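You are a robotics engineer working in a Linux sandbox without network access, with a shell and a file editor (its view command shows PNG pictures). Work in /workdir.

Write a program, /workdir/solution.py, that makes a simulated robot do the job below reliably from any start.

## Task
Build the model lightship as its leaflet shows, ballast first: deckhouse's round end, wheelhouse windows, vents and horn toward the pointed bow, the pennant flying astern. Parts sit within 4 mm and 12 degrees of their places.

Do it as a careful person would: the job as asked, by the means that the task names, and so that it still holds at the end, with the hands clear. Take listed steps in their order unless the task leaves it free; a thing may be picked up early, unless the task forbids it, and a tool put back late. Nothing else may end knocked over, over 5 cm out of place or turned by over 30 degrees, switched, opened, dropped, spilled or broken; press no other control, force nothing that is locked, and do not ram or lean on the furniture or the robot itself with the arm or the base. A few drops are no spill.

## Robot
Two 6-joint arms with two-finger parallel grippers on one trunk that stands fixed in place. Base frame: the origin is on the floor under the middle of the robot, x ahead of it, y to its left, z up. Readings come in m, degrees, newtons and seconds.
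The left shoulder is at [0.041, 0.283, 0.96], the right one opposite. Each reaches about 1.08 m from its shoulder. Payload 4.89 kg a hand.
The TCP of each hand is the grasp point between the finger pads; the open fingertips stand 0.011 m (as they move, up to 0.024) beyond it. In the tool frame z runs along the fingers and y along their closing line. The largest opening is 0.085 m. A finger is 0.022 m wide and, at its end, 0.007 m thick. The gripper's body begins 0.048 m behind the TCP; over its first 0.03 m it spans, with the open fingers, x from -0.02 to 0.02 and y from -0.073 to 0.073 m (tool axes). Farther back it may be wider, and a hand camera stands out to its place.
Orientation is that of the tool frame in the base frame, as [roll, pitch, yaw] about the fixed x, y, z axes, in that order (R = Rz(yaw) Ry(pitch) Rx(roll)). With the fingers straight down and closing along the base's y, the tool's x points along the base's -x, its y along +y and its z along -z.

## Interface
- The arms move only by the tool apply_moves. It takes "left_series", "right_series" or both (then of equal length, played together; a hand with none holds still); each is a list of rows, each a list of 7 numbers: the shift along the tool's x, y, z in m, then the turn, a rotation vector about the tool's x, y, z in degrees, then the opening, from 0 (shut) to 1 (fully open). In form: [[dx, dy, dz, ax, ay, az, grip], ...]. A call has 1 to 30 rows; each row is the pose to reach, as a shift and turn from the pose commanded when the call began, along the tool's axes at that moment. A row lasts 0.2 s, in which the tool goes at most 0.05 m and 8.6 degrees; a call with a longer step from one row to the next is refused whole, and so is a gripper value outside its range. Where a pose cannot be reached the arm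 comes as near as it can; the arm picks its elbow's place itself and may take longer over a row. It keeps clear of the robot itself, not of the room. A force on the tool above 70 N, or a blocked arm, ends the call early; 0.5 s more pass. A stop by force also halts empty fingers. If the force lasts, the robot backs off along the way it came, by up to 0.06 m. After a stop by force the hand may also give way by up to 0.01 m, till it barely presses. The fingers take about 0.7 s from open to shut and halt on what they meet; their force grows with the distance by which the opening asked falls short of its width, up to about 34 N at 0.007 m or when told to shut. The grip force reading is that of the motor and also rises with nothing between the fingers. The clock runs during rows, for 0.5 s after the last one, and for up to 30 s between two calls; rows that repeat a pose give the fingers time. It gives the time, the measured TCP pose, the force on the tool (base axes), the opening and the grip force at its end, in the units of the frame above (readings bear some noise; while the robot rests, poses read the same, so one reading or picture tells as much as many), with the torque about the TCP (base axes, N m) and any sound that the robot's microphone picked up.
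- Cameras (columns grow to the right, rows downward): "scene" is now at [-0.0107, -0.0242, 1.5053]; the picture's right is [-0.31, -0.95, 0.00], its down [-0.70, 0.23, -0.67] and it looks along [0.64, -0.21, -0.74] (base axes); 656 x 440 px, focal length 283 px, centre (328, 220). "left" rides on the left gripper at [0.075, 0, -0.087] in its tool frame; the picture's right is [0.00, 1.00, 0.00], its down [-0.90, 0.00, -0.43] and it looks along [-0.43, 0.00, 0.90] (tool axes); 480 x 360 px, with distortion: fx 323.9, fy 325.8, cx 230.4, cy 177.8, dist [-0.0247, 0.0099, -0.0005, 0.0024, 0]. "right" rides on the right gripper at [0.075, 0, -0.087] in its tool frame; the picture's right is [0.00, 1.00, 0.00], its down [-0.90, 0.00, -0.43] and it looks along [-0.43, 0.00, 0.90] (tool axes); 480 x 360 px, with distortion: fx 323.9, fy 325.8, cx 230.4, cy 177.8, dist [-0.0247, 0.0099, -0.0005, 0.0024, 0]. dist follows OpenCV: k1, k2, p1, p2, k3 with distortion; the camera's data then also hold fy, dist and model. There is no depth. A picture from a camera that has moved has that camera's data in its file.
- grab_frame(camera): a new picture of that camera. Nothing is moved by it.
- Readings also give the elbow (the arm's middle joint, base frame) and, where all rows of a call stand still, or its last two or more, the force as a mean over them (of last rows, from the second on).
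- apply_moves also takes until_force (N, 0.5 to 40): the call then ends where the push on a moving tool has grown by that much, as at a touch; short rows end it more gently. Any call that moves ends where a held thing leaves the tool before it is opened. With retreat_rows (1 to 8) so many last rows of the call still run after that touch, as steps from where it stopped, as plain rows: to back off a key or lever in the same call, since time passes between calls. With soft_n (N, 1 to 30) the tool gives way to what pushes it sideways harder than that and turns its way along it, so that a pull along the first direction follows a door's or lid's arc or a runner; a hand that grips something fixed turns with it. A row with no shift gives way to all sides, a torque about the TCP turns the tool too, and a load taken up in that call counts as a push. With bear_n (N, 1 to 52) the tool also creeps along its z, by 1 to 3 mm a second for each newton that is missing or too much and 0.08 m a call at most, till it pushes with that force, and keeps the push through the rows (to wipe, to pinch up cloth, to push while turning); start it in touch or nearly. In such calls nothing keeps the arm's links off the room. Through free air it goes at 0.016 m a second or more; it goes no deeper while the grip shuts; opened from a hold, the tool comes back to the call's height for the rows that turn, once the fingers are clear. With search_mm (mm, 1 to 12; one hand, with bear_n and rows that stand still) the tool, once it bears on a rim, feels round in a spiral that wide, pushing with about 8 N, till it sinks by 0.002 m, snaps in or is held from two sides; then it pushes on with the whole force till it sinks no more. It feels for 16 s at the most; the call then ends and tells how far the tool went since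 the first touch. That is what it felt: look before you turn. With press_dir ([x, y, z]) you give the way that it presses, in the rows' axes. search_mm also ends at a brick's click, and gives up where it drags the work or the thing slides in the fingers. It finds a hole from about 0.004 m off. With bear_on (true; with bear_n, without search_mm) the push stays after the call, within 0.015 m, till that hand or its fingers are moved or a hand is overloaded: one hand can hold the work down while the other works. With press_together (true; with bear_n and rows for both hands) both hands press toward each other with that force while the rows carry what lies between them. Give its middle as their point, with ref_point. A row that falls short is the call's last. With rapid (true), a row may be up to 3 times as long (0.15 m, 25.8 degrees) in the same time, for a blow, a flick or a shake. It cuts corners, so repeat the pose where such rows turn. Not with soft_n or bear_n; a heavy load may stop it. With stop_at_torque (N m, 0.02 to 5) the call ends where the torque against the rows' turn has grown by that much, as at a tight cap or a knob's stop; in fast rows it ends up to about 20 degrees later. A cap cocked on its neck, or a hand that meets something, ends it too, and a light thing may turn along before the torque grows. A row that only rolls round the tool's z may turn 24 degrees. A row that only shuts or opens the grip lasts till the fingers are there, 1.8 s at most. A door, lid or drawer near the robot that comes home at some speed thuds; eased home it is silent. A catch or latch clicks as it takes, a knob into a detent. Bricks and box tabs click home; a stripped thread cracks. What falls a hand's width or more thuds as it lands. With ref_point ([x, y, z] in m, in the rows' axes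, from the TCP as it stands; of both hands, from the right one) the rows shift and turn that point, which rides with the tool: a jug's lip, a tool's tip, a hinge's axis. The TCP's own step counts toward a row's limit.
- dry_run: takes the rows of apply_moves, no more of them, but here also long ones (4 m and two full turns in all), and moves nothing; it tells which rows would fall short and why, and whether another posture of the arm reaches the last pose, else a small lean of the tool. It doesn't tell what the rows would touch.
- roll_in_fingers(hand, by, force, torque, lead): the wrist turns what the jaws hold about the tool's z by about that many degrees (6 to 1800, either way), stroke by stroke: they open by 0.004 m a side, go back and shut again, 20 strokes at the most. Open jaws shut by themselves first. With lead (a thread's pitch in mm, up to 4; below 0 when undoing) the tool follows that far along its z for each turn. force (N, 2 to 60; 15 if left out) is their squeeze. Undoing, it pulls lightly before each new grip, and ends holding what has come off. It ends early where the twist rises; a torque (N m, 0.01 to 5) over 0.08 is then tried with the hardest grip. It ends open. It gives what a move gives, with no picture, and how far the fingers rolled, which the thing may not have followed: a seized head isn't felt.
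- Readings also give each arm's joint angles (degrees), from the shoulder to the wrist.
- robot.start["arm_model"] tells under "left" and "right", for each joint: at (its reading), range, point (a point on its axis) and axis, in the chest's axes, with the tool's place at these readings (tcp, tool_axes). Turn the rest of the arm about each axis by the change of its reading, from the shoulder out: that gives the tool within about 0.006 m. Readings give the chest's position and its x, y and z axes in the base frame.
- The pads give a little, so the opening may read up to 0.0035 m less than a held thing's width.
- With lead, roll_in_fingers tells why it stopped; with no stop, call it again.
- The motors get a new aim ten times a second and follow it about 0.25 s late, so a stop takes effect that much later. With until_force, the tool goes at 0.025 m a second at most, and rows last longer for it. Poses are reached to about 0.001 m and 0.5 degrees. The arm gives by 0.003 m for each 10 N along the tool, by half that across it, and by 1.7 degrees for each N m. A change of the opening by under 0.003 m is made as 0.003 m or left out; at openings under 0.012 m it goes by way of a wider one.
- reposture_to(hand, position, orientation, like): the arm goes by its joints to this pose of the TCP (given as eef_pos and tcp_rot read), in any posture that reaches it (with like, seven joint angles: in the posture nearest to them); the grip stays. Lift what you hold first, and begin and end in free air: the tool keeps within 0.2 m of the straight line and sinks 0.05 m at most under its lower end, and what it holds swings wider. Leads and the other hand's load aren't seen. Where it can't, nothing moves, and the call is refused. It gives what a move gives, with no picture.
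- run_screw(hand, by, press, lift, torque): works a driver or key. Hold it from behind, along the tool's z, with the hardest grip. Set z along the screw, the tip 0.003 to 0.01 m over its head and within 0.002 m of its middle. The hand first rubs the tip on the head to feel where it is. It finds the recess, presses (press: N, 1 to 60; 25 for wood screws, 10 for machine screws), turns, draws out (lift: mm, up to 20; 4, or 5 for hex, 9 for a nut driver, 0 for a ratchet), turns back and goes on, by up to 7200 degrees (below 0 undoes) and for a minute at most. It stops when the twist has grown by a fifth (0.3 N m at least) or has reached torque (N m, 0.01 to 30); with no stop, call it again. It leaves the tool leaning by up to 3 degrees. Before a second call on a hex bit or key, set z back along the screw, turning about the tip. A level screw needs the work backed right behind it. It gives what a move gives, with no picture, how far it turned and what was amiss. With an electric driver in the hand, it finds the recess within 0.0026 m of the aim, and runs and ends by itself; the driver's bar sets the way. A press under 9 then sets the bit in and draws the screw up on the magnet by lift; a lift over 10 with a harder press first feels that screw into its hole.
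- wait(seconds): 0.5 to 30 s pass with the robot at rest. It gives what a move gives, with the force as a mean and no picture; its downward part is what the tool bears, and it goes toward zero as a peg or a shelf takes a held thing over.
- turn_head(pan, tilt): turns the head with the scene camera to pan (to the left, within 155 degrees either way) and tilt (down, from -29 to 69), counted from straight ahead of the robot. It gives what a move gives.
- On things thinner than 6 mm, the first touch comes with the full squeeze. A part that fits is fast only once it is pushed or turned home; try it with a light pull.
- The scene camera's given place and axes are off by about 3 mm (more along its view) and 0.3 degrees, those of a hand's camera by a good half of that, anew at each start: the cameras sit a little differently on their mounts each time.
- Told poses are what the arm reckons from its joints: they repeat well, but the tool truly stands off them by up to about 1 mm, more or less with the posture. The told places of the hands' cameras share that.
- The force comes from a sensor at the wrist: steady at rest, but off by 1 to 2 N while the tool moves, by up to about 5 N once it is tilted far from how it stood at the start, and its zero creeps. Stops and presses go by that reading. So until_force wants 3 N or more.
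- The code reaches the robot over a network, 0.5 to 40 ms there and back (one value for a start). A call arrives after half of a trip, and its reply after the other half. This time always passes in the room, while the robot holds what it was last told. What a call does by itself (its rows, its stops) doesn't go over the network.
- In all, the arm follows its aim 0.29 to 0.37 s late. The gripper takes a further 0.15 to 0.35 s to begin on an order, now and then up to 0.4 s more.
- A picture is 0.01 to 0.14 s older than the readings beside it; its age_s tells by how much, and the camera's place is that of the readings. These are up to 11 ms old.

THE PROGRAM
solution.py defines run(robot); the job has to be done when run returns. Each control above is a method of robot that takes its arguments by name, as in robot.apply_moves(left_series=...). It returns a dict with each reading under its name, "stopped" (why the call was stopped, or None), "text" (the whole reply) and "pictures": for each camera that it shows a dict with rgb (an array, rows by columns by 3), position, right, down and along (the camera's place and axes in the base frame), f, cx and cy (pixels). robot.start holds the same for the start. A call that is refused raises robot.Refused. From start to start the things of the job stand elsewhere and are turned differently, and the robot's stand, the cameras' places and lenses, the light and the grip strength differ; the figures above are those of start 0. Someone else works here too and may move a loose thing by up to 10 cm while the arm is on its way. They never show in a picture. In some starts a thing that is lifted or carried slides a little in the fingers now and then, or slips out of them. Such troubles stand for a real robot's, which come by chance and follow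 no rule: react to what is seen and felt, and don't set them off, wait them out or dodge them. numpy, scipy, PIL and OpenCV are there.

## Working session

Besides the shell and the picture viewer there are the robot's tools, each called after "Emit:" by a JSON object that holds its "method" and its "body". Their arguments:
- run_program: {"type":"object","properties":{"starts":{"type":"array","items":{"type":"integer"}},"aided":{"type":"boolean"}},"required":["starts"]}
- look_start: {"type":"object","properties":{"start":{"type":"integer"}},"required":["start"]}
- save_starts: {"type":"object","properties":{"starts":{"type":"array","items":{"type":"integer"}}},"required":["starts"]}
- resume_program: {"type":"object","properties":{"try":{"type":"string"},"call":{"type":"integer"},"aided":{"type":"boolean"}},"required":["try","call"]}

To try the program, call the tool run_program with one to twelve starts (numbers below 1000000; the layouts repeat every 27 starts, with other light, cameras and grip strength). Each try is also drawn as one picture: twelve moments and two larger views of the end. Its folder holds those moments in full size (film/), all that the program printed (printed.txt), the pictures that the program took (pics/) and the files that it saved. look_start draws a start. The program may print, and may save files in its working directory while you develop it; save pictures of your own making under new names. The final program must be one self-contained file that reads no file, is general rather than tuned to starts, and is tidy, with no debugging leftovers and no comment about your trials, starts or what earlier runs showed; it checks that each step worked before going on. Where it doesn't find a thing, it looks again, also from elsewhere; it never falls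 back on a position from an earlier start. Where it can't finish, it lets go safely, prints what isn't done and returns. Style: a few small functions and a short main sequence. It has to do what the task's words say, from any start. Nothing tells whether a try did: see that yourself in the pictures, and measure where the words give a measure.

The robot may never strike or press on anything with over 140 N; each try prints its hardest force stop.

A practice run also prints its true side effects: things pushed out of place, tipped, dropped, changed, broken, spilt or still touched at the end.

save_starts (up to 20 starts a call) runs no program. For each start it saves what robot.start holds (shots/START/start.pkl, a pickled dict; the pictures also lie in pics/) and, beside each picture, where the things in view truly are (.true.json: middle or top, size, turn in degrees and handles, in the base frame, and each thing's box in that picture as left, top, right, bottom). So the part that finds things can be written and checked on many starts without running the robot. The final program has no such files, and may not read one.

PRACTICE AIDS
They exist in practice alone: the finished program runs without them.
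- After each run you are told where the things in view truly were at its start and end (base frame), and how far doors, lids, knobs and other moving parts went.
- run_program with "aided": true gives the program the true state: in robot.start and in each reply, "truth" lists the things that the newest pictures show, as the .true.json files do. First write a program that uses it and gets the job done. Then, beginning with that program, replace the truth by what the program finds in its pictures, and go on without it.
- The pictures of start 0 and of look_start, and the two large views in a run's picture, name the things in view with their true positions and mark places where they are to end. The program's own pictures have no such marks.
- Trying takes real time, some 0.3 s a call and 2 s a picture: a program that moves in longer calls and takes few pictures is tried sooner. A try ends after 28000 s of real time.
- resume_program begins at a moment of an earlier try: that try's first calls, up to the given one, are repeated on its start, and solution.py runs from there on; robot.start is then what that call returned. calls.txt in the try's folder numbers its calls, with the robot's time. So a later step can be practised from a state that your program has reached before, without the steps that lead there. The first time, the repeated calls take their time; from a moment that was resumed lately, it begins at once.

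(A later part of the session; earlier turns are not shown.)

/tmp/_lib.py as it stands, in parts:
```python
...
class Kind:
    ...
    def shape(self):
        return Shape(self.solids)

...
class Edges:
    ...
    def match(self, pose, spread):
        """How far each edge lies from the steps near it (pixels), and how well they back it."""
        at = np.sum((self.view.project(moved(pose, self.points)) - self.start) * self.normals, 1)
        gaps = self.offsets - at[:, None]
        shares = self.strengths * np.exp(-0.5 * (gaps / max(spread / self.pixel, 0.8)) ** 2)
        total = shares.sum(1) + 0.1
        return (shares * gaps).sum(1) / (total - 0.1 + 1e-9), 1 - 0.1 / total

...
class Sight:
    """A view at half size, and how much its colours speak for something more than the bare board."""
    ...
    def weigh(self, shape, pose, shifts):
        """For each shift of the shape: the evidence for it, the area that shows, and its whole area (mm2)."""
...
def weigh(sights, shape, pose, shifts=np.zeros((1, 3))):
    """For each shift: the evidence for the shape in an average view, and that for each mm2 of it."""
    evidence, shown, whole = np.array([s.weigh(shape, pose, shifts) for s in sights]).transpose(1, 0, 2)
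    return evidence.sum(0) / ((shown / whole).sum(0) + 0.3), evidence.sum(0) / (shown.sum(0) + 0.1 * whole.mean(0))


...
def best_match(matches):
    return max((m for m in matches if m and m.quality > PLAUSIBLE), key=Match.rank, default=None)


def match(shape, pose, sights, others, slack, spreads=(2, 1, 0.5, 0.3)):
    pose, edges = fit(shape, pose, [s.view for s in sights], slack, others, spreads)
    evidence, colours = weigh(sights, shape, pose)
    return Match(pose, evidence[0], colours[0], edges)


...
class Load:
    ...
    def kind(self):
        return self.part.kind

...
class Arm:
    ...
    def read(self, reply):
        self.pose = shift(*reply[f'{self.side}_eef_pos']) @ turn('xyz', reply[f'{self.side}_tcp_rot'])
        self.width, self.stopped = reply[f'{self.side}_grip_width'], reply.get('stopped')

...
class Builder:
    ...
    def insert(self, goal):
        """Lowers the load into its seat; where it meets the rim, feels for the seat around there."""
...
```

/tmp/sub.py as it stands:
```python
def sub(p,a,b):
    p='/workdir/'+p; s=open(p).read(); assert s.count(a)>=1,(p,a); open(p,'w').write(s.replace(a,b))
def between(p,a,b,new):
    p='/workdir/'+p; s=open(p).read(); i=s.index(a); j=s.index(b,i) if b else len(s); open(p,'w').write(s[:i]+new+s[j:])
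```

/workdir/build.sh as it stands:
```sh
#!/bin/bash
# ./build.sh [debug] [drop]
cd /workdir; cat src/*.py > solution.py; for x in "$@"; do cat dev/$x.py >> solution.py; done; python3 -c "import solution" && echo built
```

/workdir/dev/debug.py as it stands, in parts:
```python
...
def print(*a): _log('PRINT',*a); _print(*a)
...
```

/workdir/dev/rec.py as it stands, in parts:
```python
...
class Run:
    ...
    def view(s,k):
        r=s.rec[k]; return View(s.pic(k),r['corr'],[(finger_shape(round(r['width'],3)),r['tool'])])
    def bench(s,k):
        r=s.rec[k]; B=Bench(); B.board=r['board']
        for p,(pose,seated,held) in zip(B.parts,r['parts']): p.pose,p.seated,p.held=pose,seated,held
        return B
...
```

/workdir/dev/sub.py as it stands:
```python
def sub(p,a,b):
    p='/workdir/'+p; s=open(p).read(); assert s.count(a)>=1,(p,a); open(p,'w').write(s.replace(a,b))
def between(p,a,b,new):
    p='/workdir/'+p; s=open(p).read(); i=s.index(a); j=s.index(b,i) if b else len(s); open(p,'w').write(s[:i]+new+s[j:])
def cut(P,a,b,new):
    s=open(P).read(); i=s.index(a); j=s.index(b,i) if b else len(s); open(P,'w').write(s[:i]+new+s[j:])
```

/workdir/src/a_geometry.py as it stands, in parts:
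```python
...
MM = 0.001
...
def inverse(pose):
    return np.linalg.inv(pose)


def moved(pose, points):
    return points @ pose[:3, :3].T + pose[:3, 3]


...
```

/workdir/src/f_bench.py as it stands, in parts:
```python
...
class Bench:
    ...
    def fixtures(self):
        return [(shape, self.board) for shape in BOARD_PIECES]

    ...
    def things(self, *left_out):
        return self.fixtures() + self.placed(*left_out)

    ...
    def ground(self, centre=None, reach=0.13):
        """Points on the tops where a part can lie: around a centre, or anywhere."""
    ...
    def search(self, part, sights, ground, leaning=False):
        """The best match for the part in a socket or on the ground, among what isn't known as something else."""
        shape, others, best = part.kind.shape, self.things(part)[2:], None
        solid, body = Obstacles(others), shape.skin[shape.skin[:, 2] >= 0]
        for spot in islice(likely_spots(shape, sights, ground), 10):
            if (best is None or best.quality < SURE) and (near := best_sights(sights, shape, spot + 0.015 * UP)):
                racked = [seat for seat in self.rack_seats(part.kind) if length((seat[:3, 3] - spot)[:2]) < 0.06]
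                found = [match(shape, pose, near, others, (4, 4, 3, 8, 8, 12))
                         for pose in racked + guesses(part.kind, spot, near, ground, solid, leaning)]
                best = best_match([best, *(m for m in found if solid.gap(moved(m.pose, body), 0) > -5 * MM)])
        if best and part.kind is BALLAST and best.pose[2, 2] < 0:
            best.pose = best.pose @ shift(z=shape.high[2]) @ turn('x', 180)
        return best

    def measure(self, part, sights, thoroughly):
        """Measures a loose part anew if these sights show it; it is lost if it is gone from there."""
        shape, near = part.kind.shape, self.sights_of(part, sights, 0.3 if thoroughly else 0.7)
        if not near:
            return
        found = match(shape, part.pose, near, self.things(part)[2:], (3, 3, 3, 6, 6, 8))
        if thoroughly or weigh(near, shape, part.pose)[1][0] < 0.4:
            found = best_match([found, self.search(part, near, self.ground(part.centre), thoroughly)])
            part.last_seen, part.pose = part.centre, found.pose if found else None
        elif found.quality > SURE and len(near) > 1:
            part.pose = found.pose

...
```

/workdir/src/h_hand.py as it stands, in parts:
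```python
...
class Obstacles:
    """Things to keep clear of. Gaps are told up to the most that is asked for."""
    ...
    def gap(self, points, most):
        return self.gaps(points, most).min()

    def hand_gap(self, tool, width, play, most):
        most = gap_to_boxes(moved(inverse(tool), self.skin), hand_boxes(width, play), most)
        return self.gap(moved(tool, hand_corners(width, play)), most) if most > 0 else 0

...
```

```bash
cd /workdir; ls /tmp/bash_jobs.1000/a977286382b0/; ls -t /tmp/*.py | head -5; cat dev/rec.py; cat dev/odd.sh; cat dev/log.sh; cat dev/plantest.py; cat dev/allrests.py; grep -n -i "horn" runs/023_start213/log.txt | head -30
```

```text
pid
stderr
stdout
waiter
/tmp/_lib.py
/tmp/a.py
/tmp/e.py
/tmp/sub.py
/tmp/new_tail.py
import sys,os,json; sys.path.insert(0,'/workdir/dev')
from data import *
from PIL import Image
NAMES={v:k for k,v in KINDS.items()}
class Run:
    def __init__(s,name):
        s.d=glob.glob(f'/workdir/runs/*{name}')[-1] if '_' in str(name) else sorted(glob.glob(f'/workdir/runs/*start{name}'))[-1]
        s.rec=pickle.load(open(s.d+'/rec.pkl','rb'))
        fs=sorted((int(os.path.basename(f).split('_')[0]),f) for f in glob.glob(s.d+'/pics/*.png') if 'scene' not in f)
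        s.files=[f for n,f in fs if n>0]
        assert len(s.files)>=len(s.rec),(len(s.files),len(s.rec))
    def pic(s,k):
        p=json.load(open(s.files[k][:-4]+'.json')); p['rgb']=np.array(Image.open(s.files[k]).convert('RGB')); return p
    def view(s,k):
        r=s.rec[k]; return View(s.pic(k),r['corr'],[(finger_shape(round(r['width'],3)),r['tool'])])
    def bench(s,k):
        r=s.rec[k]; B=Bench(); B.board=r['board']
        for p,(pose,seated,held) in zip(B.parts,r['parts']): p.pose,p.seated,p.held=pose,seated,held
        return B
    def held(s,k):
        return next((STEPS[i][0] for i,p in enumerate(s.rec[k]['parts']) if p[2]),None)
    def truth(s,k,kind,near):
        ts=[t for t in s.rec[k]['truth'] or [] if t['name']==NAMES[kind]]
        return min(ts,key=lambda t:length(np.array(t['centre'])-near),default=None)
def takes(R):
    """(kind, pose on the ground, indices of views before the grasp, indices of first in-hand views)"""
    for k,r in enumerate(R.rec[:-2]):
        if 'take' in r['tag'][:2] and R.rec[k+1]['load'] is not None:
            i=next(i for i,p in enumerate(R.rec[k+1]['parts']) if p[2])
            yield STEPS[i][0],r['parts'][i][0],[k-2,k-1,k],[j for j in (k+1,k+2) if R.rec[j]['load'] is not None],i
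def stub(R,k):
    r=R.rec[k]; a=Arm.__new__(Arm); a.side=r['side']; a.sign=1 if a.side=='left' else -1; a.pose=r['tool']; a.width=a.opening=r['width']
    a.load=None if r['load'] is None else (R.held(k).shape,r['load']); a.mount=inverse(r['tool'])@R.view(k).pose; return a
#!/bin/bash
# only what is out of the ordinary, with the plan that it belongs to
for n in "$@"; do d=$(ls -d /workdir/runs/*start$n | tail -1); echo "== $n"
/workdir/dev/log.sh $(basename $d) 150 | awk '/PLAN/{plan=$0} /MISS|PRINT|NOT SEATED|CHECK|LACK|lost|REVIEW|ROUGH|SHORT|stop:/{if(plan){print plan; plan=""} print}'; done
#!/bin/bash
# compact log
sed -e 's/stopped in row \([0-9]*\) (\(left\|right\) hand): /r\1 /' -e 's/the force on the tool changed by as much as was asked; the commanded pose now lies on the row.s line, as far along as the tool got/force/' -e 's/  */ /g' -e 's/\[ /[/g' /workdir/runs/$1/log.txt | cut -c1-${2:-200}
import sys,time; sys.path.insert(0,'/workdir/dev')
from data import *
L=pickle.load(open('/workdir/dev/layouts.pkl','rb'))
def true_pose(B,t,rng):
    k=KINDS[t['name']]; c=np.array(t['centre'])
    if t['tilt']==0: return truth_poses(t)[0]
    if t['tilt']<25:
        ps=truth_poses(t); ob=Obstacles(B.fixtures())
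        return max(ps,key=lambda p:ob.gap(moved(p,k.shape.skin),.01))
    rs=[r for r in k.rests if abs(angle(r[2,:3],UP)-t['tilt'])<9] or k.rests[1:2]
    r=min(rs,key=lambda r:abs(moved(r,k.shape.middle)[2]-moved(r,k.shape.corners)[:,2].min()+B.board[2,3]-c[2])+rng.random()*1e-4)
    R=turn('z',t['yaw']-heading(r[:3,0]))@r
    if abs(r[2,0])>.9: R=turn('z',rng.random()*360)@r
    return standing(k.shape,R,np.array([*c[:2],B.board[2,3]]))
def bench(s):
    H,T=L[s]; B=Bench(); B.board=H; rng=np.random.default_rng(s)
    T=sorted([t for t in T if t['name'] in KINDS],key=lambda t:-moved(inverse(H),np.array(t['centre']))[0])
    for t in T:
        p=next(p for p in B.parts if p.kind is KINDS[t['name']] and p.pose is None); p.pose=true_pose(B,t,rng)
    Hs,GT=pickle.load(open('/workdir/dev/gt.pkl','rb'))
    for n,q in GT.get(s,[]):
        p=min((p for p in B.parts if p.kind is KINDS[n]),key=lambda p:length(p.pose[:3,3]-q[:3,3]))
        if q[2,2]<.9 and p.kind is not BALLAST: p.pose=H@inverse(Hs[s])@q
    return B
if __name__=='__main__':
  for s in map(int,sys.argv[1:]):
    B=bench(s); out=[]; t=time.time()
    for p in B.parts:
        g=B.goal(p)
        for hop in range(4 if p.pose is not None else 0):
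            t0=time.time(); pl,fin=plan_step(B,p)
            ly='_' if p.pose[2,2]<.9 else ''
            if not pl: out.append(f'{p.kind.name[-4:]}{ly} NONE'); break
            if pl.cost>3.7 or not fin or hop: out.append(f"{p.kind.name[-4:]}{ly} {'LR'[pl.sign<0]}{pl.cost:.1f}/{angle((pl.source@pl.grasp.pose)[:3,2],-UP):.0f},{angle((pl.goal@pl.grasp.pose)[:3,2],-UP):.0f}"+('' if fin else f' [{time.time()-t0:.0f}s]->{(moved(inverse(B.board),pl.goal[:3,3])*1000).round().astype(int).tolist()}'))
            if fin: break
            p.pose=shift(z=0 if upright(pl.goal) else -LEEWAY)@pl.goal; p.stops+=1
        p.pose=g; p.seated=True
    print(s,f'{time.time()-t:.0f}s',' | '.join(out),flush=True)
"""every rest of every part, at a free spot"""
import sys; sys.path.insert(0,'/workdir/dev')
from montecarlo import *
s=int(sys.argv[1])
for i in map(int,sys.argv[2:]):
    k=STEPS[i][0]
    for r,rest in enumerate(k.rests):
        if r==0: continue
        B=bench(s); p=B.parts[i]
        for q in B.parts[:i]: q.pose=B.goal(q); q.seated=True
        spot=next(free_spots(B,Surroundings(B.things(p)))); p.pose=standing(k.shape,turn('z',20+70*r)@rest,spot); t=time.time()
        print(s,i,k.name,r,rest[2,:3].round(2),' | '.join(chain(B,p)),f'{time.time()-t:.0f}s',flush=True)
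16:[39 51 125 v11]    search fog horn q0.89 c2.2 e0.67 at [ 339.8 -111.7    3. ] tilt 94
81:[236 428 910 v55]    search fog horn q0.90 c2.4 e0.66 at [ 335.7 -106.3   11.5] tilt 88
82:[236 428 915 v55] PRINT fog horn: there is no way to grasp it
85:[246 452 958 v57]    search fog horn q0.82 c2.0 e0.62 at [ 332.5 -109.4   10.5] tilt 90
86:[246 452 961 v57] PRINT fog horn: there is no way to grasp it
89:[256 479 1008 v59]    search fog horn q0.93 c2.4 e0.69 at [341.4 -99.7  19.1] tilt 8
90:[256 479 1010 v59] PLAN fog horn R cost 8.7 (grasp 3.6 w28) lean 31,30 tilt 8 from [341.4 -99.7  19.1] STOP at [-300. -120.   20.] tilt 0 2s
94:[264 503 1057 v60] PRINT fog horn: the right arm stopped short: stopped in row 13 (right hand): the held thing left the tool; the commanded pose is now the measured one
97:[273 514 1078 v62]    search fog horn q0.97 c2.3 e0.74 at [276.4 -51.8   7.2] tilt 89
99:[279 523 1095 v64]    search fog horn q0.96 c2.6 e0.70 at [275.9 -52.4   7.7] tilt 90
100:[279 523 1098 v64] PLAN fog horn R cost 3.4 (grasp 2.8 w28) lean 5,5 tilt 90 from [275.9 -52.4   7.7] STOP at [  -2.  -181.    11.1] tilt 90 3s
105:[299 562 1182 v67]    search fog horn q0.97 c2.7 e0.70 at [  -9.1 -174.9    8.1] tilt 86
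106:[299 562 1183 v67] PLAN fog horn R cost 9.5 (grasp 4.4 w28) lean 27,60 tilt 86 from [  -9.1 -174.9    8.1]  1s
112:[319 596 1262 v71]    seated fog horn [-0.1  0.1  0.2]mm [-0.   0.  -0.9]d e0.81/0.49
```

```bash
cd /workdir; export OMP_NUM_THREADS=1; cat > /tmp/e.py <<'EOF'
exec(open('/workdir/dev/sub.py').read())
sub('src/f_bench.py','''        shape, others, best = part.kind.shape, self.things(part)[2:], None
        solid, body = Obstacles(others), shape.skin[shape.skin[:, 2] >= 0]
''','''        shape, others, best = part.kind.shape, self.things(part)[2:], None
        solid = Obstacles(others)
''')
sub('src/f_bench.py','''*(m for m in found if solid.gap(moved(m.pose, body), 0) > -5 * MM)])''','''*(m for m in found if solid.admit(shape, m.pose))])''')
sub('src/f_bench.py','''        found = match(shape, part.pose, near, self.things(part)[2:], (3, 3, 3, 6, 6, 8))
        if thoroughly or weigh(near, shape, part.pose)[1][0] < 0.4:
            found = best_match([found, self.search(part, near, self.ground(part.centre), thoroughly)])
''','''        others = self.things(part)[2:]
        found = match(shape, part.pose, near, others, (3, 3, 3, 6, 6, 8))
        if thoroughly or weigh(near, shape, part.pose)[1][0] < 0.4:
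            found = best_match([Obstacles(others).admit(shape, found.pose) and found,
                                self.search(part, near, self.ground(part.centre), thoroughly)])
''')
sub('src/h_hand.py','''    def hand_gap(self''','''    def admit(self, shape, pose):
        """Whether a part could be there: none of it but its peg is deep inside these things."""
        return self.gap(moved(pose, shape.skin[shape.skin[:, 2] >= 0]), 0) > -5 * MM

    def hand_gap(self''')
EOF
python3 /tmp/e.py; cat dev/data.py | head -30; cat > /tmp/t1.py <<'EOF'
import sys; sys.path.insert(0,'/workdir/dev')
from rec import *
R=Run('023_start213')
for k in (54,56,58):
    B=R.bench(k+1); p=B.parts[7]
    si=[Sight(R.view(j),B.fixtures(),np.array([105.,105,85])) for j in (k,k+1)]
    print('before',moved(inverse(B.board),p.centre)*1000)
    B.measure(p,si,True)
    print(k,None if p.pose is None else (moved(inverse(B.board),p.centre)*1000,p.pose[2,:3]))
EOF
python3 /tmp/t1.py
```

```text
import pickle
from lib import *
def _pad(material,ys,s):
    o=[(a*10.93,-25.75) for a in(1,-1)]+[(a*(6.13+4.8*np.cos(t)),6.77+4.8*np.sin(t)) for a in(1,-1) for t in np.radians([0,30,60,90])]
    return material,np.array([(x,s*y,z) for x,z in o for y in ys])
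PADS0=Shape([_pad(m,ys,s) for s in(1,-1) for m,ys in(('black',(42.54,44.06)),('other',(44.06,49.13)))])
FING0=Shape([box('black',12,(s*42,s*58),(-27,12.5)) for s in(1,-1)]+[box('black',(-14,14),(s*40,s*85),(-60,-20)) for s in(1,-1)],6)
def calib(start,side):
    v=View(start['pictures'][side]); T=tcp_of(start,side)
    p,s=max([fit(PADS0,T@shift(x*MM,0,z*MM),[v],(4,4,4,.2,.2,.2),spreads=(2,1,.4)) for x in(-1.5,1.5) for z in(-2,2)],key=lambda r:r[1])
    return inverse(v.pose)@T@inverse(p)@v.pose, inverse(T)@v.pose
def load(st,run='010'):
    d=pickle.load(open(f'/workdir/runs/{run}_start{st}/data.pkl','rb'))
    cal={s:calib(d['start'],s) for s in('left','right')}
    for v in d['views']:
        if v['side']=='scene': v['view']=View(v['pic']); continue
        c,m=cal[v['side']]; w=View(v['pic'],c); T=View(v['pic']).pose@inverse(m); w.fingers=[(FING0,T)]; v['view']=w; v['T']=T
    return d
KINDS={'ballast block':BALLAST,'deckhouse':DECKHOUSE,'cowl vent':VENT,'wheelhouse':WHEELHOUSE,'ship funnel':FUNNEL,'fog horn':HORN,'windlass':WINDLASS,'skylight':SKYLIGHT,'lifeboat':LIFEBOAT,'blue pennant':PENNANT,'mast':MAST,'masthead lantern':LANTERN}
def truth_poses(t):
    k=KINDS[t['name']]; out=[]
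    for a in ([0] if t['tilt']==0 else range(0,360,15)):
        for ya in ([0] if t['tilt']<60 else range(0,360,15)):
            R=turn('z',a)@turn('y',t['tilt'])@turn('z',-a+ya)
            if t['tilt']>=60 and abs(R[2,0])<.9:
                R=turn('z',t['yaw']-heading(R[:3,0]))@R
                if a: continue
            elif t['tilt']<60: R=turn('z',t['yaw']-heading(R[:3,0]))@R
            out.append(shift(*t['centre'])@R@shift(*-k.shape.middle))
    return out
before [ 339.77 -111.67    2.99]
54 (array([ 340.07, -100.91,   17.96]), array([0.15, 0.02, 0.99]))
before [ 335.75 -106.33   11.49]
56 (array([341.57, -99.77,  19.28]), array([ 0.14, -0.02,  0.99]))
before [ 332.48 -109.41   10.54]
58 (array([ 341.51, -100.12,   18.96]), array([ 0.14, -0.05,  0.99]))
```

```bash
cd /workdir; ./build.sh debug
```

```text
built
```

Emit:
{"method": "run_program", "body": {"starts": [241,240,243,233,236,225]}}

```text
start 241: the program ran to its end; ended at 835 s after 484 calls; force stops 0; side effects: none; picture: runs/024_start241/film.png
truly, at the start (base frame, m): ballast block middle [0.635, 0.174, 0.762], turned 149.0 degrees; deckhouse middle [0.768, -0.55, 0.761], turned -77.0 degrees; blue pennant middle [0.745, 0.163, 0.783], turned -42.0 degrees; skylight middle [0.645, 0.067, 0.762], turned -151.0 degrees; mast middle [0.709, 0.21, 0.814], turned -97.0 degrees; lifeboat middle [0.682, -0.161, 0.762], turned 5.0 degrees; cowl vent middle [0.611, -0.164, 0.77], turned 125.0 degrees; ship funnel middle [0.554, -0.427, 0.782], turned 23.0 degrees; cowl vent middle [0.558, -0.161, 0.747], turned 11.0 degrees; wheelhouse middle [0.677, -0.405, 0.77], turned -8.0 degrees; mast middle [0.621, -0.534, 0.815], turned -97.0 degrees; fog horn middle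 [0.857, -0.491, 0.756], turned 121.0 degrees; windlass middle [0.681, -0.46, 0.765], turned -31.0 degrees; masthead lantern middle [0.946, 0.14, 0.764], turned -34.0 degrees; masthead lantern middle [0.89, 0.144, 0.764], turned 59.0 degrees; lightship hull middle [0.785, -0.171, 0.791], turned -97.0 degrees
truly, at the end (base frame, m): deckhouse middle [0.786, -0.172, 0.841], turned -97.0 degrees; blue pennant middle [0.809, 0.027, 0.851], turned -97.0 degrees; skylight middle [0.803, -0.025, 0.83], turned -97.0 degrees; mast middle [0.797, -0.064, 0.874], turned -8.0 degrees; lifeboat middle [0.793, -0.113, 0.86], turned 83.0 degrees; cowl vent middle [0.788, -0.15, 0.868], turned -97.0 degrees; ship funnel middle [0.785, -0.175, 0.88], turned 45.0 degrees; cowl vent middle [0.782, -0.2, 0.868], turned -97.0 degrees; wheelhouse middle [0.778, -0.233, 0.868], turned -97.0 degrees; mast middle [0.772, -0.278, 0.874], turned -72.0 degrees; fog horn middle [0.777, -0.238, 0.9], turned -97.0 degrees; windlass middle [0.766, -0.325, 0.833], turned 83.0 degrees; masthead lantern middle [0.798, -0.063, 0.947], turned -49.0 degrees; masthead lantern middle [0.773, -0.278, 0.947], turned 19.0 degrees
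The lightship is built.

start 240: the program ran to its end; ended at 983 s after 523 calls; force stops 0; side effects: none; picture: runs/024_start240/film.png
truly, at the start (base frame, m): ballast block middle [0.799, 0.234, 0.762], turned -55.0 degrees; deckhouse middle [0.944, -0.382, 0.761], turned 76.0 degrees; blue pennant middle [0.608, 0.199, 0.783], turned 15.0 degrees; skylight middle [0.631, 0.264, 0.762], turned 116.0 degrees; mast middle [0.66, 0.333, 0.814], turned -85.0 degrees; lifeboat middle [0.615, 0.035, 0.762], turned -149.0 degrees; cowl vent middle [0.639, 0.115, 0.77], turned 33.0 degrees; ship funnel middle [0.722, -0.463, 0.776], turned 62.0 degrees; wheelhouse middle [0.637, -0.155, 0.77], turned 160.0 degrees; mast middle [0.725, -0.415, 0.815], turned -85.0 degrees; fog horn middle [0.742, -0.374, 0.764], turned -106.0 degrees; windlass middle [0.655, -0.335, 0.764], turned -142.0 degrees; masthead lantern middle [0.88, 0.31, 0.764], turned 82.0 degrees; masthead lantern middle [0.873, 0.192, 0.764], turned 103.0 degrees; blue child t-shirt middle [0.746, 0.521, 0.762], its own corners (two of the hem, then the upper outer ends) [[0.698, 0.493, 0.743], [0.75, 0.527, 0.742], [0.784, 0.462, 0.741], [0.693, 0.631, 0.741]], the middle of its top edge [0.788, 0.559, 0.742], 22% lying open
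truly, at the end (base frame, m): deckhouse middle [0.812, -0.025, 0.841], turned -86.0 degrees; blue pennant middle [0.795, 0.173, 0.851], turned -85.0 degrees; skylight middle [0.799, 0.122, 0.83], turned 95.0 degrees; mast middle [0.802, 0.082, 0.874], turned -111.0 degrees; lifeboat middle [0.807, 0.034, 0.86], turned -85.0 degrees; cowl vent middle [0.81, -0.003, 0.868], turned -86.0 degrees; ship funnel middle [0.812, -0.029, 0.88], turned 144.0 degrees; cowl vent middle [0.814, -0.054, 0.868], turned -87.0 degrees; wheelhouse middle [0.816, -0.087, 0.868], turned -87.0 degrees; mast middle [0.821, -0.133, 0.874], turned -62.0 degrees; fog horn middle [0.816, -0.092, 0.9], turned -87.0 degrees; windlass middle [0.825, -0.18, 0.833], turned -85.0 degrees; masthead lantern middle [0.802, 0.081, 0.947], turned 68.0 degrees; masthead lantern middle [0.821, -0.133, 0.947], turned 156.0 degrees
truly, parts that move: gift box right front ear turns from 90 (shut) to 0 (open) degrees: -0 at the start, -0 to -0 on the way, -0 at the end; gift box right side turns from 90 (shut) to 0 (open) degrees: 0 at the start, 0 to 0 on the way, 0 at the end; gift box right back ear turns from 90 (shut) to 0 (open) degrees: 0 at the start, 0 to 0 on the way, 0 at the end; gift box right lid wing turns from 90 (shut) to 0 (open) degrees: 0 at the start, 0 to 0 on the way, 0 at the end
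fog horn: the left arm stopped short: None
The lightship is built.

start 243: the program ran to its end; ended at 1255 s after 696 calls; force stops 0; side effects: none; picture: runs/024_start243/film.png
truly, at the start (base frame, m): ballast block middle [0.992, 0.238, 0.762], turned 5.0 degrees; deckhouse middle [0.813, -0.523, 0.76], turned -102.0 degrees; blue pennant middle [0.67, 0.151, 0.783], turned -54.0 degrees; skylight middle [0.752, 0.172, 0.762], turned 57.0 degrees; mast middle [0.725, 0.287, 0.814], turned -94.0 degrees; lifeboat middle [0.75, 0.029, 0.754], turned -102.0 degrees; cowl vent middle [0.624, -0.069, 0.77], turned 10.0 degrees; ship funnel middle [0.882, -0.46, 0.782], turned 153.0 degrees; cowl vent middle [0.623, -0.33, 0.77], turned 115.0 degrees; wheelhouse middle [0.643, -0.19, 0.763], turned -4.0 degrees; mast middle [0.676, -0.461, 0.815], turned -94.0 degrees; fog horn middle [0.717, -0.388, 0.753], turned 151.0 degrees; windlass middle [0.75, -0.395, 0.765], turned -61.0 degrees; masthead lantern middle [0.907, 0.228, 0.764], turned -147.0 degrees; masthead lantern middle [0.956, 0.184, 0.764], turned 155.0 degrees; lightship hull middle [0.82, -0.09, 0.791], turned -94.0 degrees
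truly, at the end (base frame, m): deckhouse middle [0.821, -0.089, 0.841], turned -94.0 degrees; blue pennant middle [0.833, 0.11, 0.851], turned -94.0 degrees; skylight middle [0.83, 0.058, 0.83], turned 86.0 degrees; mast middle [0.827, 0.018, 0.874], turned -126.0 degrees; lifeboat middle [0.826, -0.03, 0.86], turned -94.0 degrees; cowl vent middle [0.823, -0.067, 0.868], turned -95.0 degrees; ship funnel middle [0.82, -0.092, 0.88], turned 178.0 degrees; cowl vent middle [0.818, -0.118, 0.868], turned -94.0 degrees; wheelhouse middle [0.816, -0.15, 0.868], turned -94.0 degrees; mast middle [0.813, -0.197, 0.874], turned -65.0 degrees; fog horn middle [0.815, -0.156, 0.9], turned -94.0 degrees; windlass middle [0.81, -0.244, 0.833], turned 86.0 degrees; masthead lantern middle [0.828, 0.018, 0.947], turned -167.0 degrees; masthead lantern middle [0.813, -0.197, 0.947], turned 140.0 degrees
wheelhouse: it has moved
wheelhouse: it is askew in the fingers
pennant: it has slipped out
The lightship is built.

start 233: the program ran to its end; ended at 1028 s after 593 calls; force stops 0; side effects: none; picture: runs/024_start233/film.png
truly, at the start (base frame, m): ballast block middle [0.697, 0.254, 0.762], turned -167.0 degrees; deckhouse middle [0.798, -0.396, 0.761], turned -114.0 degrees; blue pennant middle [0.792, 0.24, 0.783], turned -163.0 degrees; skylight middle [0.576, 0.177, 0.762], turned -78.0 degrees; mast middle [0.631, 0.307, 0.814], turned -93.0 degrees; lifeboat middle [0.824, 0.077, 0.762], turned -119.0 degrees; ship funnel middle [0.667, -0.343, 0.782], turned -150.0 degrees; cowl vent middle [0.513, -0.141, 0.764], turned -7.0 degrees; wheelhouse middle [0.553, -0.523, 0.759], turned -2.0 degrees; mast middle [0.589, -0.442, 0.815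], turned -93.0 degrees; fog horn middle [0.558, -0.349, 0.753], turned 126.0 degrees; windlass middle [0.71, -0.422, 0.765], turned 129.0 degrees; masthead lantern middle [0.885, 0.218, 0.764], turned 9.0 degrees; masthead lantern middle [0.728, 0.171, 0.764], turned -91.0 degrees; lightship hull middle [0.73, -0.069, 0.791], turned -93.0 degrees
truly, at the end (base frame, m): deckhouse middle [0.731, -0.069, 0.841], turned -93.0 degrees; blue pennant middle [0.742, 0.131, 0.851], turned -93.0 degrees; skylight middle [0.738, 0.078, 0.83], turned -93.0 degrees; mast middle [0.736, 0.039, 0.874], turned -113.0 degrees; lifeboat middle [0.735, -0.011, 0.86], turned 87.0 degrees; cowl vent middle [0.733, -0.047, 0.868], turned -93.0 degrees; ship funnel middle [0.731, -0.072, 0.88], turned -138.0 degrees; cowl vent middle [0.729, -0.098, 0.868], turned -94.0 degrees; wheelhouse middle [0.727, -0.131, 0.868], turned -94.0 degrees; mast middle [0.724, -0.177, 0.874], turned -65.0 degrees; fog horn middle [0.726, -0.136, 0.9], turned -94.0 degrees; windlass middle [0.721, -0.223, 0.833], turned 87.0 degrees; masthead lantern middle [0.736, 0.039, 0.947], turned -6.0 degrees; masthead lantern middle [0.724, -0.177, 0.947], turned 73.0 degrees
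windlass: it has moved
The lightship is built.

start 236: the program ran to its end; ended at 829 s after 490 calls; force stops 0; side effects: none; picture: runs/024_start236/film.png
truly, at the start (base frame, m): ballast block middle [0.835, 0.25, 0.762], turned 59.0 degrees; deckhouse middle [0.733, -0.514, 0.76], turned 104.0 degrees; blue pennant middle [0.556, 0.291, 0.783], turned 130.0 degrees; skylight middle [0.579, 0.206, 0.762], turned 48.0 degrees; mast middle [0.623, 0.29, 0.814], turned -91.0 degrees; lifeboat middle [0.571, -0.073, 0.762], turned -21.0 degrees; cowl vent middle [0.575, 0.046, 0.77], turned -13.0 degrees; ship funnel middle [0.703, -0.326, 0.782], turned -157.0 degrees; cowl vent middle [0.549, -0.256, 0.77], turned -102.0 degrees; wheelhouse middle [0.836, -0.427, 0.77], turned -81.0 degrees; mast middle [0.608, -0.46, 0.815], turned -91.0 degrees; fog horn middle [0.527, -0.447, 0.753], turned 53.0 degrees; windlass middle [0.815, -0.282, 0.765], turned -93.0 degrees; masthead lantern middle [0.846, 0.18, 0.764], turned -56.0 degrees; masthead lantern middle [0.529, 0.152, 0.761], turned 107.0 degrees; lightship hull middle [0.735, -0.083, 0.791], turned -91.0 degrees
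truly, at the end (base frame, m): deckhouse middle [0.736, -0.083, 0.841], turned -91.0 degrees; blue pennant middle [0.739, 0.117, 0.851], turned -92.0 degrees; skylight middle [0.739, 0.066, 0.83], turned 89.0 degrees; mast middle [0.738, 0.026, 0.874], turned -101.0 degrees; lifeboat middle [0.738, -0.024, 0.86], turned -91.0 degrees; cowl vent middle [0.737, -0.061, 0.868], turned -91.0 degrees; ship funnel middle [0.736, -0.087, 0.88], turned -154.0 degrees; cowl vent middle [0.735, -0.112, 0.868], turned -92.0 degrees; wheelhouse middle [0.734, -0.145, 0.868], turned -91.0 degrees; mast middle [0.733, -0.191, 0.874], turned -61.0 degrees; fog horn middle [0.733, -0.151, 0.9], turned -91.0 degrees; windlass middle [0.732, -0.238, 0.833], turned -91.0 degrees; masthead lantern middle [0.738, 0.026, 0.947], turned -67.0 degrees; masthead lantern middle [0.732, -0.191, 0.947], turned 51.0 degrees
The lightship is built.

start 225: the program ran to its end; ended at 1288 s after 607 calls; force stops 0; side effects: none; picture: runs/024_start225/film.png
truly, at the start (base frame, m): ballast block middle [0.882, 0.204, 0.762], turned 179.0 degrees; deckhouse middle [0.859, -0.4, 0.761], turned 43.0 degrees; blue pennant middle [0.87, 0.252, 0.783], turned -100.0 degrees; skylight middle [0.596, 0.128, 0.762], turned 20.0 degrees; mast middle [0.666, 0.277, 0.814], turned -91.0 degrees; lifeboat middle [0.688, -0.073, 0.762], turned -104.0 degrees; cowl vent middle [0.592, -0.014, 0.77], turned 37.0 degrees; ship funnel middle [0.579, -0.161, 0.782], turned 76.0 degrees; cowl vent middle [0.593, -0.239, 0.77], turned 177.0 degrees; wheelhouse middle [0.594, -0.292, 0.77], turned 121.0 degrees; mast middle [0.646, -0.473, 0.815], turned -91.0 degrees; fog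 horn middle [0.562, -0.393, 0.75], turned -9.0 degrees; windlass middle [0.68, -0.2, 0.764], turned 1.0 degrees; masthead lantern middle [0.573, 0.23, 0.758], turned -156.0 degrees; masthead lantern middle [0.57, 0.34, 0.752], turned 50.0 degrees; lightship hull middle [0.776, -0.096, 0.791], turned -91.0 degrees
truly, at the end (base frame, m): deckhouse middle [0.777, -0.096, 0.841], turned -91.0 degrees; blue pennant middle [0.782, 0.104, 0.851], turned -91.0 degrees; skylight middle [0.78, 0.052, 0.83], turned 88.0 degrees; mast middle [0.779, 0.013, 0.874], turned -100.0 degrees; lifeboat middle [0.778, -0.038, 0.86], turned -91.0 degrees; cowl vent middle [0.777, -0.074, 0.868], turned -91.0 degrees; ship funnel middle [0.776, -0.1, 0.88], turned 82.0 degrees; cowl vent middle [0.776, -0.125, 0.868], turned -91.0 degrees; wheelhouse middle [0.775, -0.158, 0.868], turned -91.0 degrees; mast middle [0.773, -0.204, 0.874], turned -65.0 degrees; fog horn middle [0.774, -0.164, 0.9], turned -91.0 degrees; windlass middle [0.772, -0.251, 0.833], turned 89.0 degrees; masthead lantern middle [0.773, -0.203, 0.947], turned -178.0 degrees; masthead lantern middle [0.779, 0.012, 0.947], turned -159.0 degrees
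fog horn: the left arm stopped short: None
fog horn: the left arm stopped short: None
fog horn: the left arm stopped short: None
fog horn: the left arm stopped short: None
fog horn: the left arm stopped short: None
fog horn: the left arm stopped short: None
fog horn: the left arm stopped short: None
The lightship is built.
```

```bash
cd /workdir; grep -n -B3 -A3 SHORT runs/024_start240/log.txt | cut -c1-1100; echo; grep -n -E "horn|SHORT" runs/024_start225/log.txt | cut -c1-330; tail -12 /tmp/bash_jobs.1000/a977286382b0/stdout | cut -c1-250
```

```text
93-[278 539 1028 v63]    load mid [1.  0.8 0.2] rot [ 0.4 -0.1  0. ] e0.68/0.72
94-[278 539 1028 v63]    host e0.81 [ 0.9 -1.3  0.4]mm [ 0.1  0.1 -0. ]d
95-[281 546 1064 v63]    lower [ 0.2 -1.   2.5]mm [0.8 0.  0.2]d
96:[283 550 1089 v63]    SHORT 6 asked [  0.  -0. -60.]mm [-0. -0.  0.]d off [-3.3  0.1  7.6]mm [ 0.1 -0.9  0.1]d clock: 550.2 | left_eef_pos: [0.7724, -0.096, 0.9673] | left_tcp_rot: [179.6, -30.0, 5.5] | left_force: [0.5, 0.6, -0.4] | left_wrist_torque: [-0.07, 0.01, -0.03] | left_grip_width: 0.0349 | left_grasp_force: 0.0 | left_joint angles: [31.9, 47.6, 0.0, 59.1, 131.6, 107.3, -146.6] | left_elbow: [0.3231, 0.2479, 1.2469] | right_eef_pos: [0.35, -0.549, 1.1007] | right_tcp_rot: [-179.6, -0.2, 180.0] | right_force: [0.7, 0.1, -0.6] | right_wrist_torque: [-0.02, 0.09, -0.01] | right_grip_width: 0.085 | right_grasp_force: 0.0 | right_joint angles: [-48.6, -28.7, 0.0, 117.3, 88.7, 90.4, -48.6] | right_elbow: [-0.0702, -0.262, 1.333] | left joints allow a turn about the tool's z of: [20.0, -320.0] | chest position: [0.0001, 0.0, 0.96] | chest axes: [[1.0, 0.0, 0.0], [0.0, 1.0, 0.0], [0.0, 0.0, 1.0]] | head pan, tilt: [-0.8, 44.8]
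97-[283 550 1089 v63] PRINT fog horn: the left arm stopped short: None
98-[283 550 1089 v63] MISHAP
99-[295 573 1118 v65]    board e0.79 [ 0.9 -1.6  1. ]mm [-0. -0.  0.]d

16:[39 52 171 v11]    search fog horn q0.92 c2.4 e0.69 at [ 303.9 -207.2    4.7] tilt 94
90:[256 456 891 v60]    search fog horn q0.98 c2.7 e0.71 at [ 306.1 -203.2    3.7] tilt 88
91:[256 456 908 v60] PLAN fog horn L cost 13.6 (grasp 6.4 w30) lean 49,60 tilt 91 from [ 306.  -203.1    3.7] STOP at [  -2.  -174.8   24.2] tilt 90 17s
92:[259 486 937 v60]    SHORT 35 asked [-154.2 -939.9  295.4]mm [  2.4 -49.3   4.9]d off [-37.3   1.5 -32.9]mm [ 0.  -0.3  0.1]d clock: 486.5 | left_eef_pos: [0.5041, -0.3874, 0.8532] | left_tcp_rot: [179.9, 49.7, 174.6] | left_force: [1.0, 0.8, 0.9] | left_wrist_torque: [-0.03, 0.15, -0.09] | left_grip_width: 0.036 | left_grasp
93:[259 486 937 v60] PRINT fog horn: the left arm stopped short: None
96:[270 508 969 v62]    search fog horn q0.95 c2.6 e0.69 at [ 305.9 -203.2    3.9] tilt 91
97:[270 508 992 v62] PLAN fog horn L cost 14.1 (grasp 6.4 w30) lean 50,60 tilt 91 from [ 305.9 -203.2    3.9] STOP at [  -2.  -174.8   24.2] tilt 90 23s
98:[273 538 1025 v62]    SHORT 35 asked [-156.4 -938.6  296.1]mm [  2.3 -50.1   4.7]d off [-44.3   1.  -36.2]mm [-0.   0.  -0.1]d clock: 537.5 | left_eef_pos: [0.5056, -0.3882, 0.8602] | left_tcp_rot: [-179.9, 49.8, 175.1] | left_force: [0.8, 1.2, 0.8] | left_wrist_torque: [-0.07, 0.13, -0.12] | left_grip_width: 0.0355 | left_gr
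99:[273 538 1025 v62] PRINT fog horn: the left arm stopped short: None
102:[284 560 1058 v64]    search fog horn q0.96 c2.6 e0.70 at [ 306.  -203.1    3.9] tilt 92
103:[284 560 1074 v64] PLAN fog horn L cost 14.0 (grasp 6.4 w30) lean 50,60 tilt 92 from [ 306.  -203.1    3.9] STOP at [  -2.  -174.8   24.2] tilt 90 16s
104:[287 588 1112 v64]    SHORT 35 asked [-156.5 -938.5  298.6]mm [  1.8 -49.9   4.3]d off [-46.4   0.9 -37.3]mm [-0.1 -0.  -0.2]d clock: 587.5 | left_eef_pos: [0.5062, -0.3889, 0.8627] | left_tcp_rot: [-179.8, 49.8, 175.7] | left_force: [0.9, 1.0, 0.3] | left_wrist_torque: [-0.06, 0.07, -0.1] | left_grip_width: 0.0364 | left_gr
105:[287 588 1112 v64] PRINT fog horn: the left arm stopped short: None
108:[298 608 1144 v66]    search fog horn q0.96 c2.6 e0.70 at [ 306.1 -203.1    4.5] tilt 95
109:[298 608 1164 v66] PLAN fog horn L cost 17.5 (grasp 9.4 w30) lean 51,60 tilt 95 from [ 306.1 -203.1    4.5] STOP at [  -2.  -174.8   24.2] tilt 90 20s
110:[301 637 1195 v66]    SHORT 35 asked [-156.  -943.3  289.9]mm [  2.  -50.8   3.4]d off [-52.    7.8 -35.1]mm [-0.1  0.3  0.4]d clock: 636.6 | left_eef_pos: [0.5082, -0.3831, 0.8666] | left_tcp_rot: [179.3, 50.5, 175.2] | left_force: [0.9, 1.1, 0.4] | left_wrist_torque: [-0.06, 0.09, -0.12] | left_grip_width: 0.036 | left_gra
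111:[301 637 1195 v66] PRINT fog horn: the left arm stopped short: None
114:[312 657 1223 v68]    search fog horn q0.94 c2.6 e0.68 at [ 306.1 -203.1    4.1] tilt 90
115:[312 657 1240 v68] PLAN fog horn L cost 13.7 (grasp 6.4 w30) lean 50,60 tilt 90 from [ 306.1 -203.1    4.1] STOP at [  -2.  -174.8   24.2] tilt 90 17s
116:[315 686 1269 v68]    SHORT 35 asked [-156.9 -939.   292.6]mm [  2.4 -49.9   4.5]d off [-40.3   0.7 -32. ]mm [ 0.1 -0.2 -0.1]d clock: 686.2 | left_eef_pos: [0.5063, -0.3886, 0.8549] | left_tcp_rot: [-179.8, 50.0, 175.1] | left_force: [0.4, 1.2, 0.5] | left_wrist_torque: [-0.07, 0.05, -0.13] | left_grip_width: 0.0355 | left_g
117:[315 686 1269 v68] PRINT fog horn: the left arm stopped short: None
120:[326 706 1298 v70]    search fog horn q0.95 c2.6 e0.69 at [ 306.  -203.1    4.1] tilt 91
121:[326 706 1331 v70] PLAN fog horn L cost 13.9 (grasp 6.4 w30) lean 50,60 tilt 91 from [ 306.  -203.1    4.1] STOP at [  -2.  -174.8   24.2] tilt 90 33s
122:[329 738 1373 v70]    SHORT 35 asked [-154.8 -937.6  297. ]mm [  2.2 -49.6   4.8]d off [-45.3   0.7 -37.5]mm [0.1 0.1 0.1]d clock: 738.0 | left_eef_pos: [0.5051, -0.3883, 0.8622] | left_tcp_rot: [180.0, 49.7, 174.7] | left_force: [0.6, 0.9, 0.5] | left_wrist_torque: [-0.03, 0.07, -0.1] | left_grip_width: 0.0355 | left_grasp_
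123:[329 738 1373 v70] PRINT fog horn: the left arm stopped short: None
126:[340 758 1401 v72]    search fog horn q0.95 c2.6 e0.70 at [ 306.  -203.1    3.9] tilt 91
127:[340 758 1430 v72] PLAN fog horn L cost 14.0 (grasp 6.4 w30) lean 50,60 tilt 91 from [ 306.  -203.1    3.9] STOP at [  -2.  -174.8   24.2] tilt 90 29s
128:[343 789 1459 v72]    SHORT 35 asked [-150.5 -938.8  294.9]mm [  2.3 -49.9   4.8]d off [-45.7   2.2 -36.6]mm [-0.2 -0.3  0.2]d clock: 788.9 | left_eef_pos: [0.5062, -0.3874, 0.8618] | left_tcp_rot: [179.6, 50.1, 174.9] | left_force: [0.7, 0.9, 0.7] | left_wrist_torque: [-0.05, 0.12, -0.11] | left_grip_width: 0.0355 | left_gr
129:[343 789 1459 v72] PRINT fog horn: the left arm stopped short: None
132:[354 809 1481 v74]    search fog horn q0.96 c2.6 e0.70 at [ 306.1 -203.     3.9] tilt 89
133:[354 809 1504 v74] PLAN fog horn L cost 13.7 (grasp 6.4 w30) lean 50,60 tilt 89 from [ 306.1 -203.     3.9] STOP at [  -2.  -174.8   24.2] tilt 90 23s
138:[378 883 1615 v77]    search fog horn q1.00 c2.7 e0.72 at [ -10.3 -174.    13.7] tilt 91
139:[378 883 1618 v77] PLAN fog horn L cost 11.4 (grasp 4.0 w12) lean 46,45 tilt 91 from [ -10.3 -174.    14.4]  3s
145:[400 928 1712 v81]    seated fog horn [-0.1 -0.3  0.7]mm [0.6 0.  0.2]d e0.79/0.59
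2 8s vent L4.2/0,0 | boat L4.9/30,30 | horn_ R1.6/16,16 [3s]->[0, -176, 13] | horn_ R5.1/44,0
3 11s boat R4.2/30,30 | horn_ R5.5/44,0 | ight R8.0/15,15
4 12s vent_ R9.9/32,60 [2s]->[-300, -120, 20] | vent L1.8/15,15 | boat R4.4/30,30 | horn_ R5.1/43,0 | ight_ R5.6/40,45 [4s]->[-10, -175, 12] | ight L1.9/0,0
5 295s boat_ L4.0/13,14 [272s]->[-13, -177, 11] | boat_ R7.0/31,45 [16s]->[-10, -175, 12] | boat R4.1/30,30 | horn_ R0.9/2,2 [4s]->[0, -176, 13] | horn_ L5.1/44,0
6 14s boat L4.2/30,30 | horn_ R5.2/43,0 [3s]->[-90, -120, 20] | horn L1.8/0,0 | ight_ R2.2/14,14 [4s]->[-10, -172, 16] | ight_ L4.3/46,0
7 8s boat R4.8/30,30 | horn_ R5.5/44,0
8 11s boat R4.7/30,30 | horn_ R1.2/1,1 [4s]->[0, -176, 13] | horn_ L5.2/44,0 | ight L4.0/15,15
9 16s boat L1.5/0,0 [7s]->[-160, -120, 20] | boat R4.8/30,30 | horn_ R10.8/60,30 | tern_ L4.5/59,30
10 14s boat L4.3/30,30 | horn_ L12.6/31,60
11 5s boat L4.3/30,30 | horn_ R7.7/29,15
12 13s boat L1.6/0,0 [3s]->[-160, -120, 20] | boat L4.8/30,30 | horn_ R5.3/44,0
13 8s boat L6.8/0,0 [2s]->[-160, -120, 20] | boat R4.7/30,30 | ouse_ R4.7/25,60 [2s]->[268, -120, 20] | ouse L0.4/0,0
```

```bash
cat /tmp/ar.txt | tail -n +9 | cut -c1-200; grep -E "^(3|4|5|6|7|8|9|10|11|12|13) " /tmp/bash_jobs.1000/a977286382b0/stdout | cut -c1-250
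```

```text
25 2 cowl vent 6 [0.83 0.56 0.02] R4.4 w13/5,5 t89 | L11.6 w13/45,45 t0 | R0.3 w15/0,0 220s
25 2 cowl vent 7 [-0.5   0.86  0.15] L13.7 w13/21,60 t0 | R0.2 w15/0,0 8s
25 2 cowl vent 8 [-0.5  -0.86  0.15] R4.7 w13/6,6 t81 | L9.4 w13/51,30 t0 | R0.5 w15/0,0 18s
25 4 lifeboat 1 [0.   0.97 0.24] R8.5 w49/16,60 t0 | R4.8 w21/30,30 7s
25 4 lifeboat 2 [ 0.   -0.4  -0.91] R4.9 w16/24,24 t156 | R13.2 w16/66,14 t76 | L6.9 w49/31,45 t0 | L4.2 w21/30,30 405s
25 4 lifeboat 3 [-0.77 -0.    0.64] L3.6 w21/20,30 0s
25 5 funnel 1 [ 1.  0. -0.] R6.8 w22/45,45 2s
25 5 funnel 2 [ 0.  0. -1.] R5.8 w21/60,30 t90 | R6.6 w22/45,45 142s
25 6 wheelhouse 1 [-1.    0.    0.09] R4.4 w40/55,30 1s
25 6 wheelhouse 2 [1.   0.   0.09] R5.7 w40/25,60 0s
25 6 wheelhouse 3 [-0. -0. -1.] R7.0 w36/45,50 t85 | R4.4 w40/55,30 13s
25 6 wheelhouse 4 [0.   1.   0.09] R4.6 w36/40,45 t0 | R0.5 w40/0,0 3s
25 6 wheelhouse 5 [ 0.   -1.    0.09] R4.8 w36/55,30 t0 | R0.5 w40/0,0 4s
25 6 wheelhouse 6 [0.   0.73 0.69] R2.9 w36/17,30 t0 | R0.5 w40/0,0 2s
25 6 wheelhouse 7 [ 0.   -0.73  0.69] R5.6 w40/47,0 1s
25 7 fog horn 1 [0.12 0.99 0.  ] R14.2 w28/16,52 t51 | R9.8 w12/51,0 22s
25 7 fog horn 2 [ 0.12 -0.99  0.  ] L10.7 w28/16,75 5s
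25 7 fog horn 3 [ 0.16 -0.31 -0.94] L10.7 w12/28,45 t90 | L10.7 w28/16,75 17s
25 7 fog horn 4 [ 0.16  0.31 -0.94] R10.8 w12/28,45 t90 | R10.0 w28/60,30 t0 | R4.5 w12/0,0 123s
25 7 fog horn 5 [-0.69  0.    0.72] R7.4 w12/29,15 1s
25 7 fog horn 6 [-0.62  0.46  0.64] R8.7 w12/31,31 t51 | R9.8 w12/51,0 4s
25 7 fog horn 7 [-0.62 -0.46  0.64] R10.8 w12/27,45 3s
25 7 fog horn 8 [0.98 0.   0.2 ] R2.0 w11/0,0 t79 | R3.7 w18/0,0 t79 | R3.7 w18/0,0 t79 | R3.7 w18/0,0 t79 | R3.7 w18/0,0 t79 | NONE-LOOP 931s
25 7 fog horn 9 [-1.  0. -0.] R11.3 w12/45,45 3s
25 8 pennant 1 [0. 1. 0.] R4.1 w12/0,0 t90 | L13.0 w12/45,45 t0 | L2.6 w12/0,0 67s
25 8 pennant 2 [ 0. -1.  0.] R13.2 w12/45,45 t0 | L2.6 w12/0,0 2s
25 8 pennant 3 [-1.  0.  0.] L12.2 w12/45,45 t0 | L2.6 w12/0,0 2s
25 8 pennant 4 [-0.8  -0.58 -0.12] L4.1 w17/0,0 t97 | L2.9 w4/0,0 t97 | L2.9 w4/0,0 t97 | L2.9 w4/0,0 t97 | L2.9 w4/0,0 t97 | NONE-LOOP 483s
25 8 pennant 5 [-0.8   0.58 -0.12] L4.1 w17/0,0 t97 | L4.1 w17/0,0 t97 | L4.1 w17/0,0 t97 | L4.1 w17/0,0 t97 | L4.1 w17/0,0 t97 | NONE-LOOP 486s
25 8 pennant 6 [0.89 0.   0.45] R6.4 w12/48,15 1s
25 8 pennant 7 [ 0.43  0.   -0.9 ] R9.1 w12/56,60 t90 | R13.0 w12/45,45 t0 | L2.6 w12/0,0 69s
25 8 pennant 8 [-0.  0. -1.] R7.0 w12/30,60 t90 | R13.0 w12/45,45 t0 | L2.6 w12/0,0 68s
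25 9 windlass 1 [ 0.99  0.   -0.14] R9.9 w24/53,45 t0 | R1.5 w17/0,0 6s
25 9 windlass 2 [ 0.   -1.   -0.05] L8.0 w17/33,60 0s
25 9 windlass 3 [ 0.   -0.84  0.54] R3.4 w17/27,30 0s
25 9 windlass 4 [ 0.  0. -1.] L6.4 w22/45,42 t93 | L7.9 w17/33,60 15s
25 10 skylight 1 [ 0.   -0.46 -0.89] R8.2 w34/3,64 t86 | R5.5 w34/41,45 t0 | R2.2 w30/0,0 23s
25 10 skylight 2 [0.   1.   0.07] R5.3 w34/41,45 t0 | R2.2 w30/0,0 8s
25 10 skylight 3 [ 0.   -0.81  0.59] R2.4 w34/24,30 t0 | R2.2 w30/0,0 5s
25 10 skylight 4 [1.   0.   0.07] L5.5 w30/41,45 t0 | R1.9 w30/0,0 7s
25 10 skylight 5 [0.74 0.   0.67] L4.4 w30/48,0 1s
25 11 mast 1 [1.   0.   0.01] R2.3 w16/1,1 t89 | R5.5 w16/29,60 13s
3 11s boat R4.2/30,30 | horn_ R5.5/44,0 | ight R8.0/15,15
4 12s vent_ R9.9/32,60 [2s]->[-300, -120, 20] | vent L1.8/15,15 | boat R4.4/30,30 | horn_ R5.1/43,0 | ight_ R5.6/40,45 [4s]->[-10, -175, 12] | ight L1.9/0,0
5 295s boat_ L4.0/13,14 [272s]->[-13, -177, 11] | boat_ R7.0/31,45 [16s]->[-10, -175, 12] | boat R4.1/30,30 | horn_ R0.9/2,2 [4s]->[0, -176, 13] | horn_ L5.1/44,0
6 14s boat L4.2/30,30 | horn_ R5.2/43,0 [3s]->[-90, -120, 20] | horn L1.8/0,0 | ight_ R2.2/14,14 [4s]->[-10, -172, 16] | ight_ L4.3/46,0
7 8s boat R4.8/30,30 | horn_ R5.5/44,0
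8 11s boat R4.7/30,30 | horn_ R1.2/1,1 [4s]->[0, -176, 13] | horn_ L5.2/44,0 | ight L4.0/15,15
9 16s boat L1.5/0,0 [7s]->[-160, -120, 20] | boat R4.8/30,30 | horn_ R10.8/60,30 | tern_ L4.5/59,30
10 14s boat L4.3/30,30 | horn_ L12.6/31,60
11 5s boat L4.3/30,30 | horn_ R7.7/29,15
12 13s boat L1.6/0,0 [3s]->[-160, -120, 20] | boat L4.8/30,30 | horn_ R5.3/44,0
13 8s boat L6.8/0,0 [2s]->[-160, -120, 20] | boat R4.7/30,30 | ouse_ R4.7/25,60 [2s]->[268, -120, 20] | ouse L0.4/0,0
```

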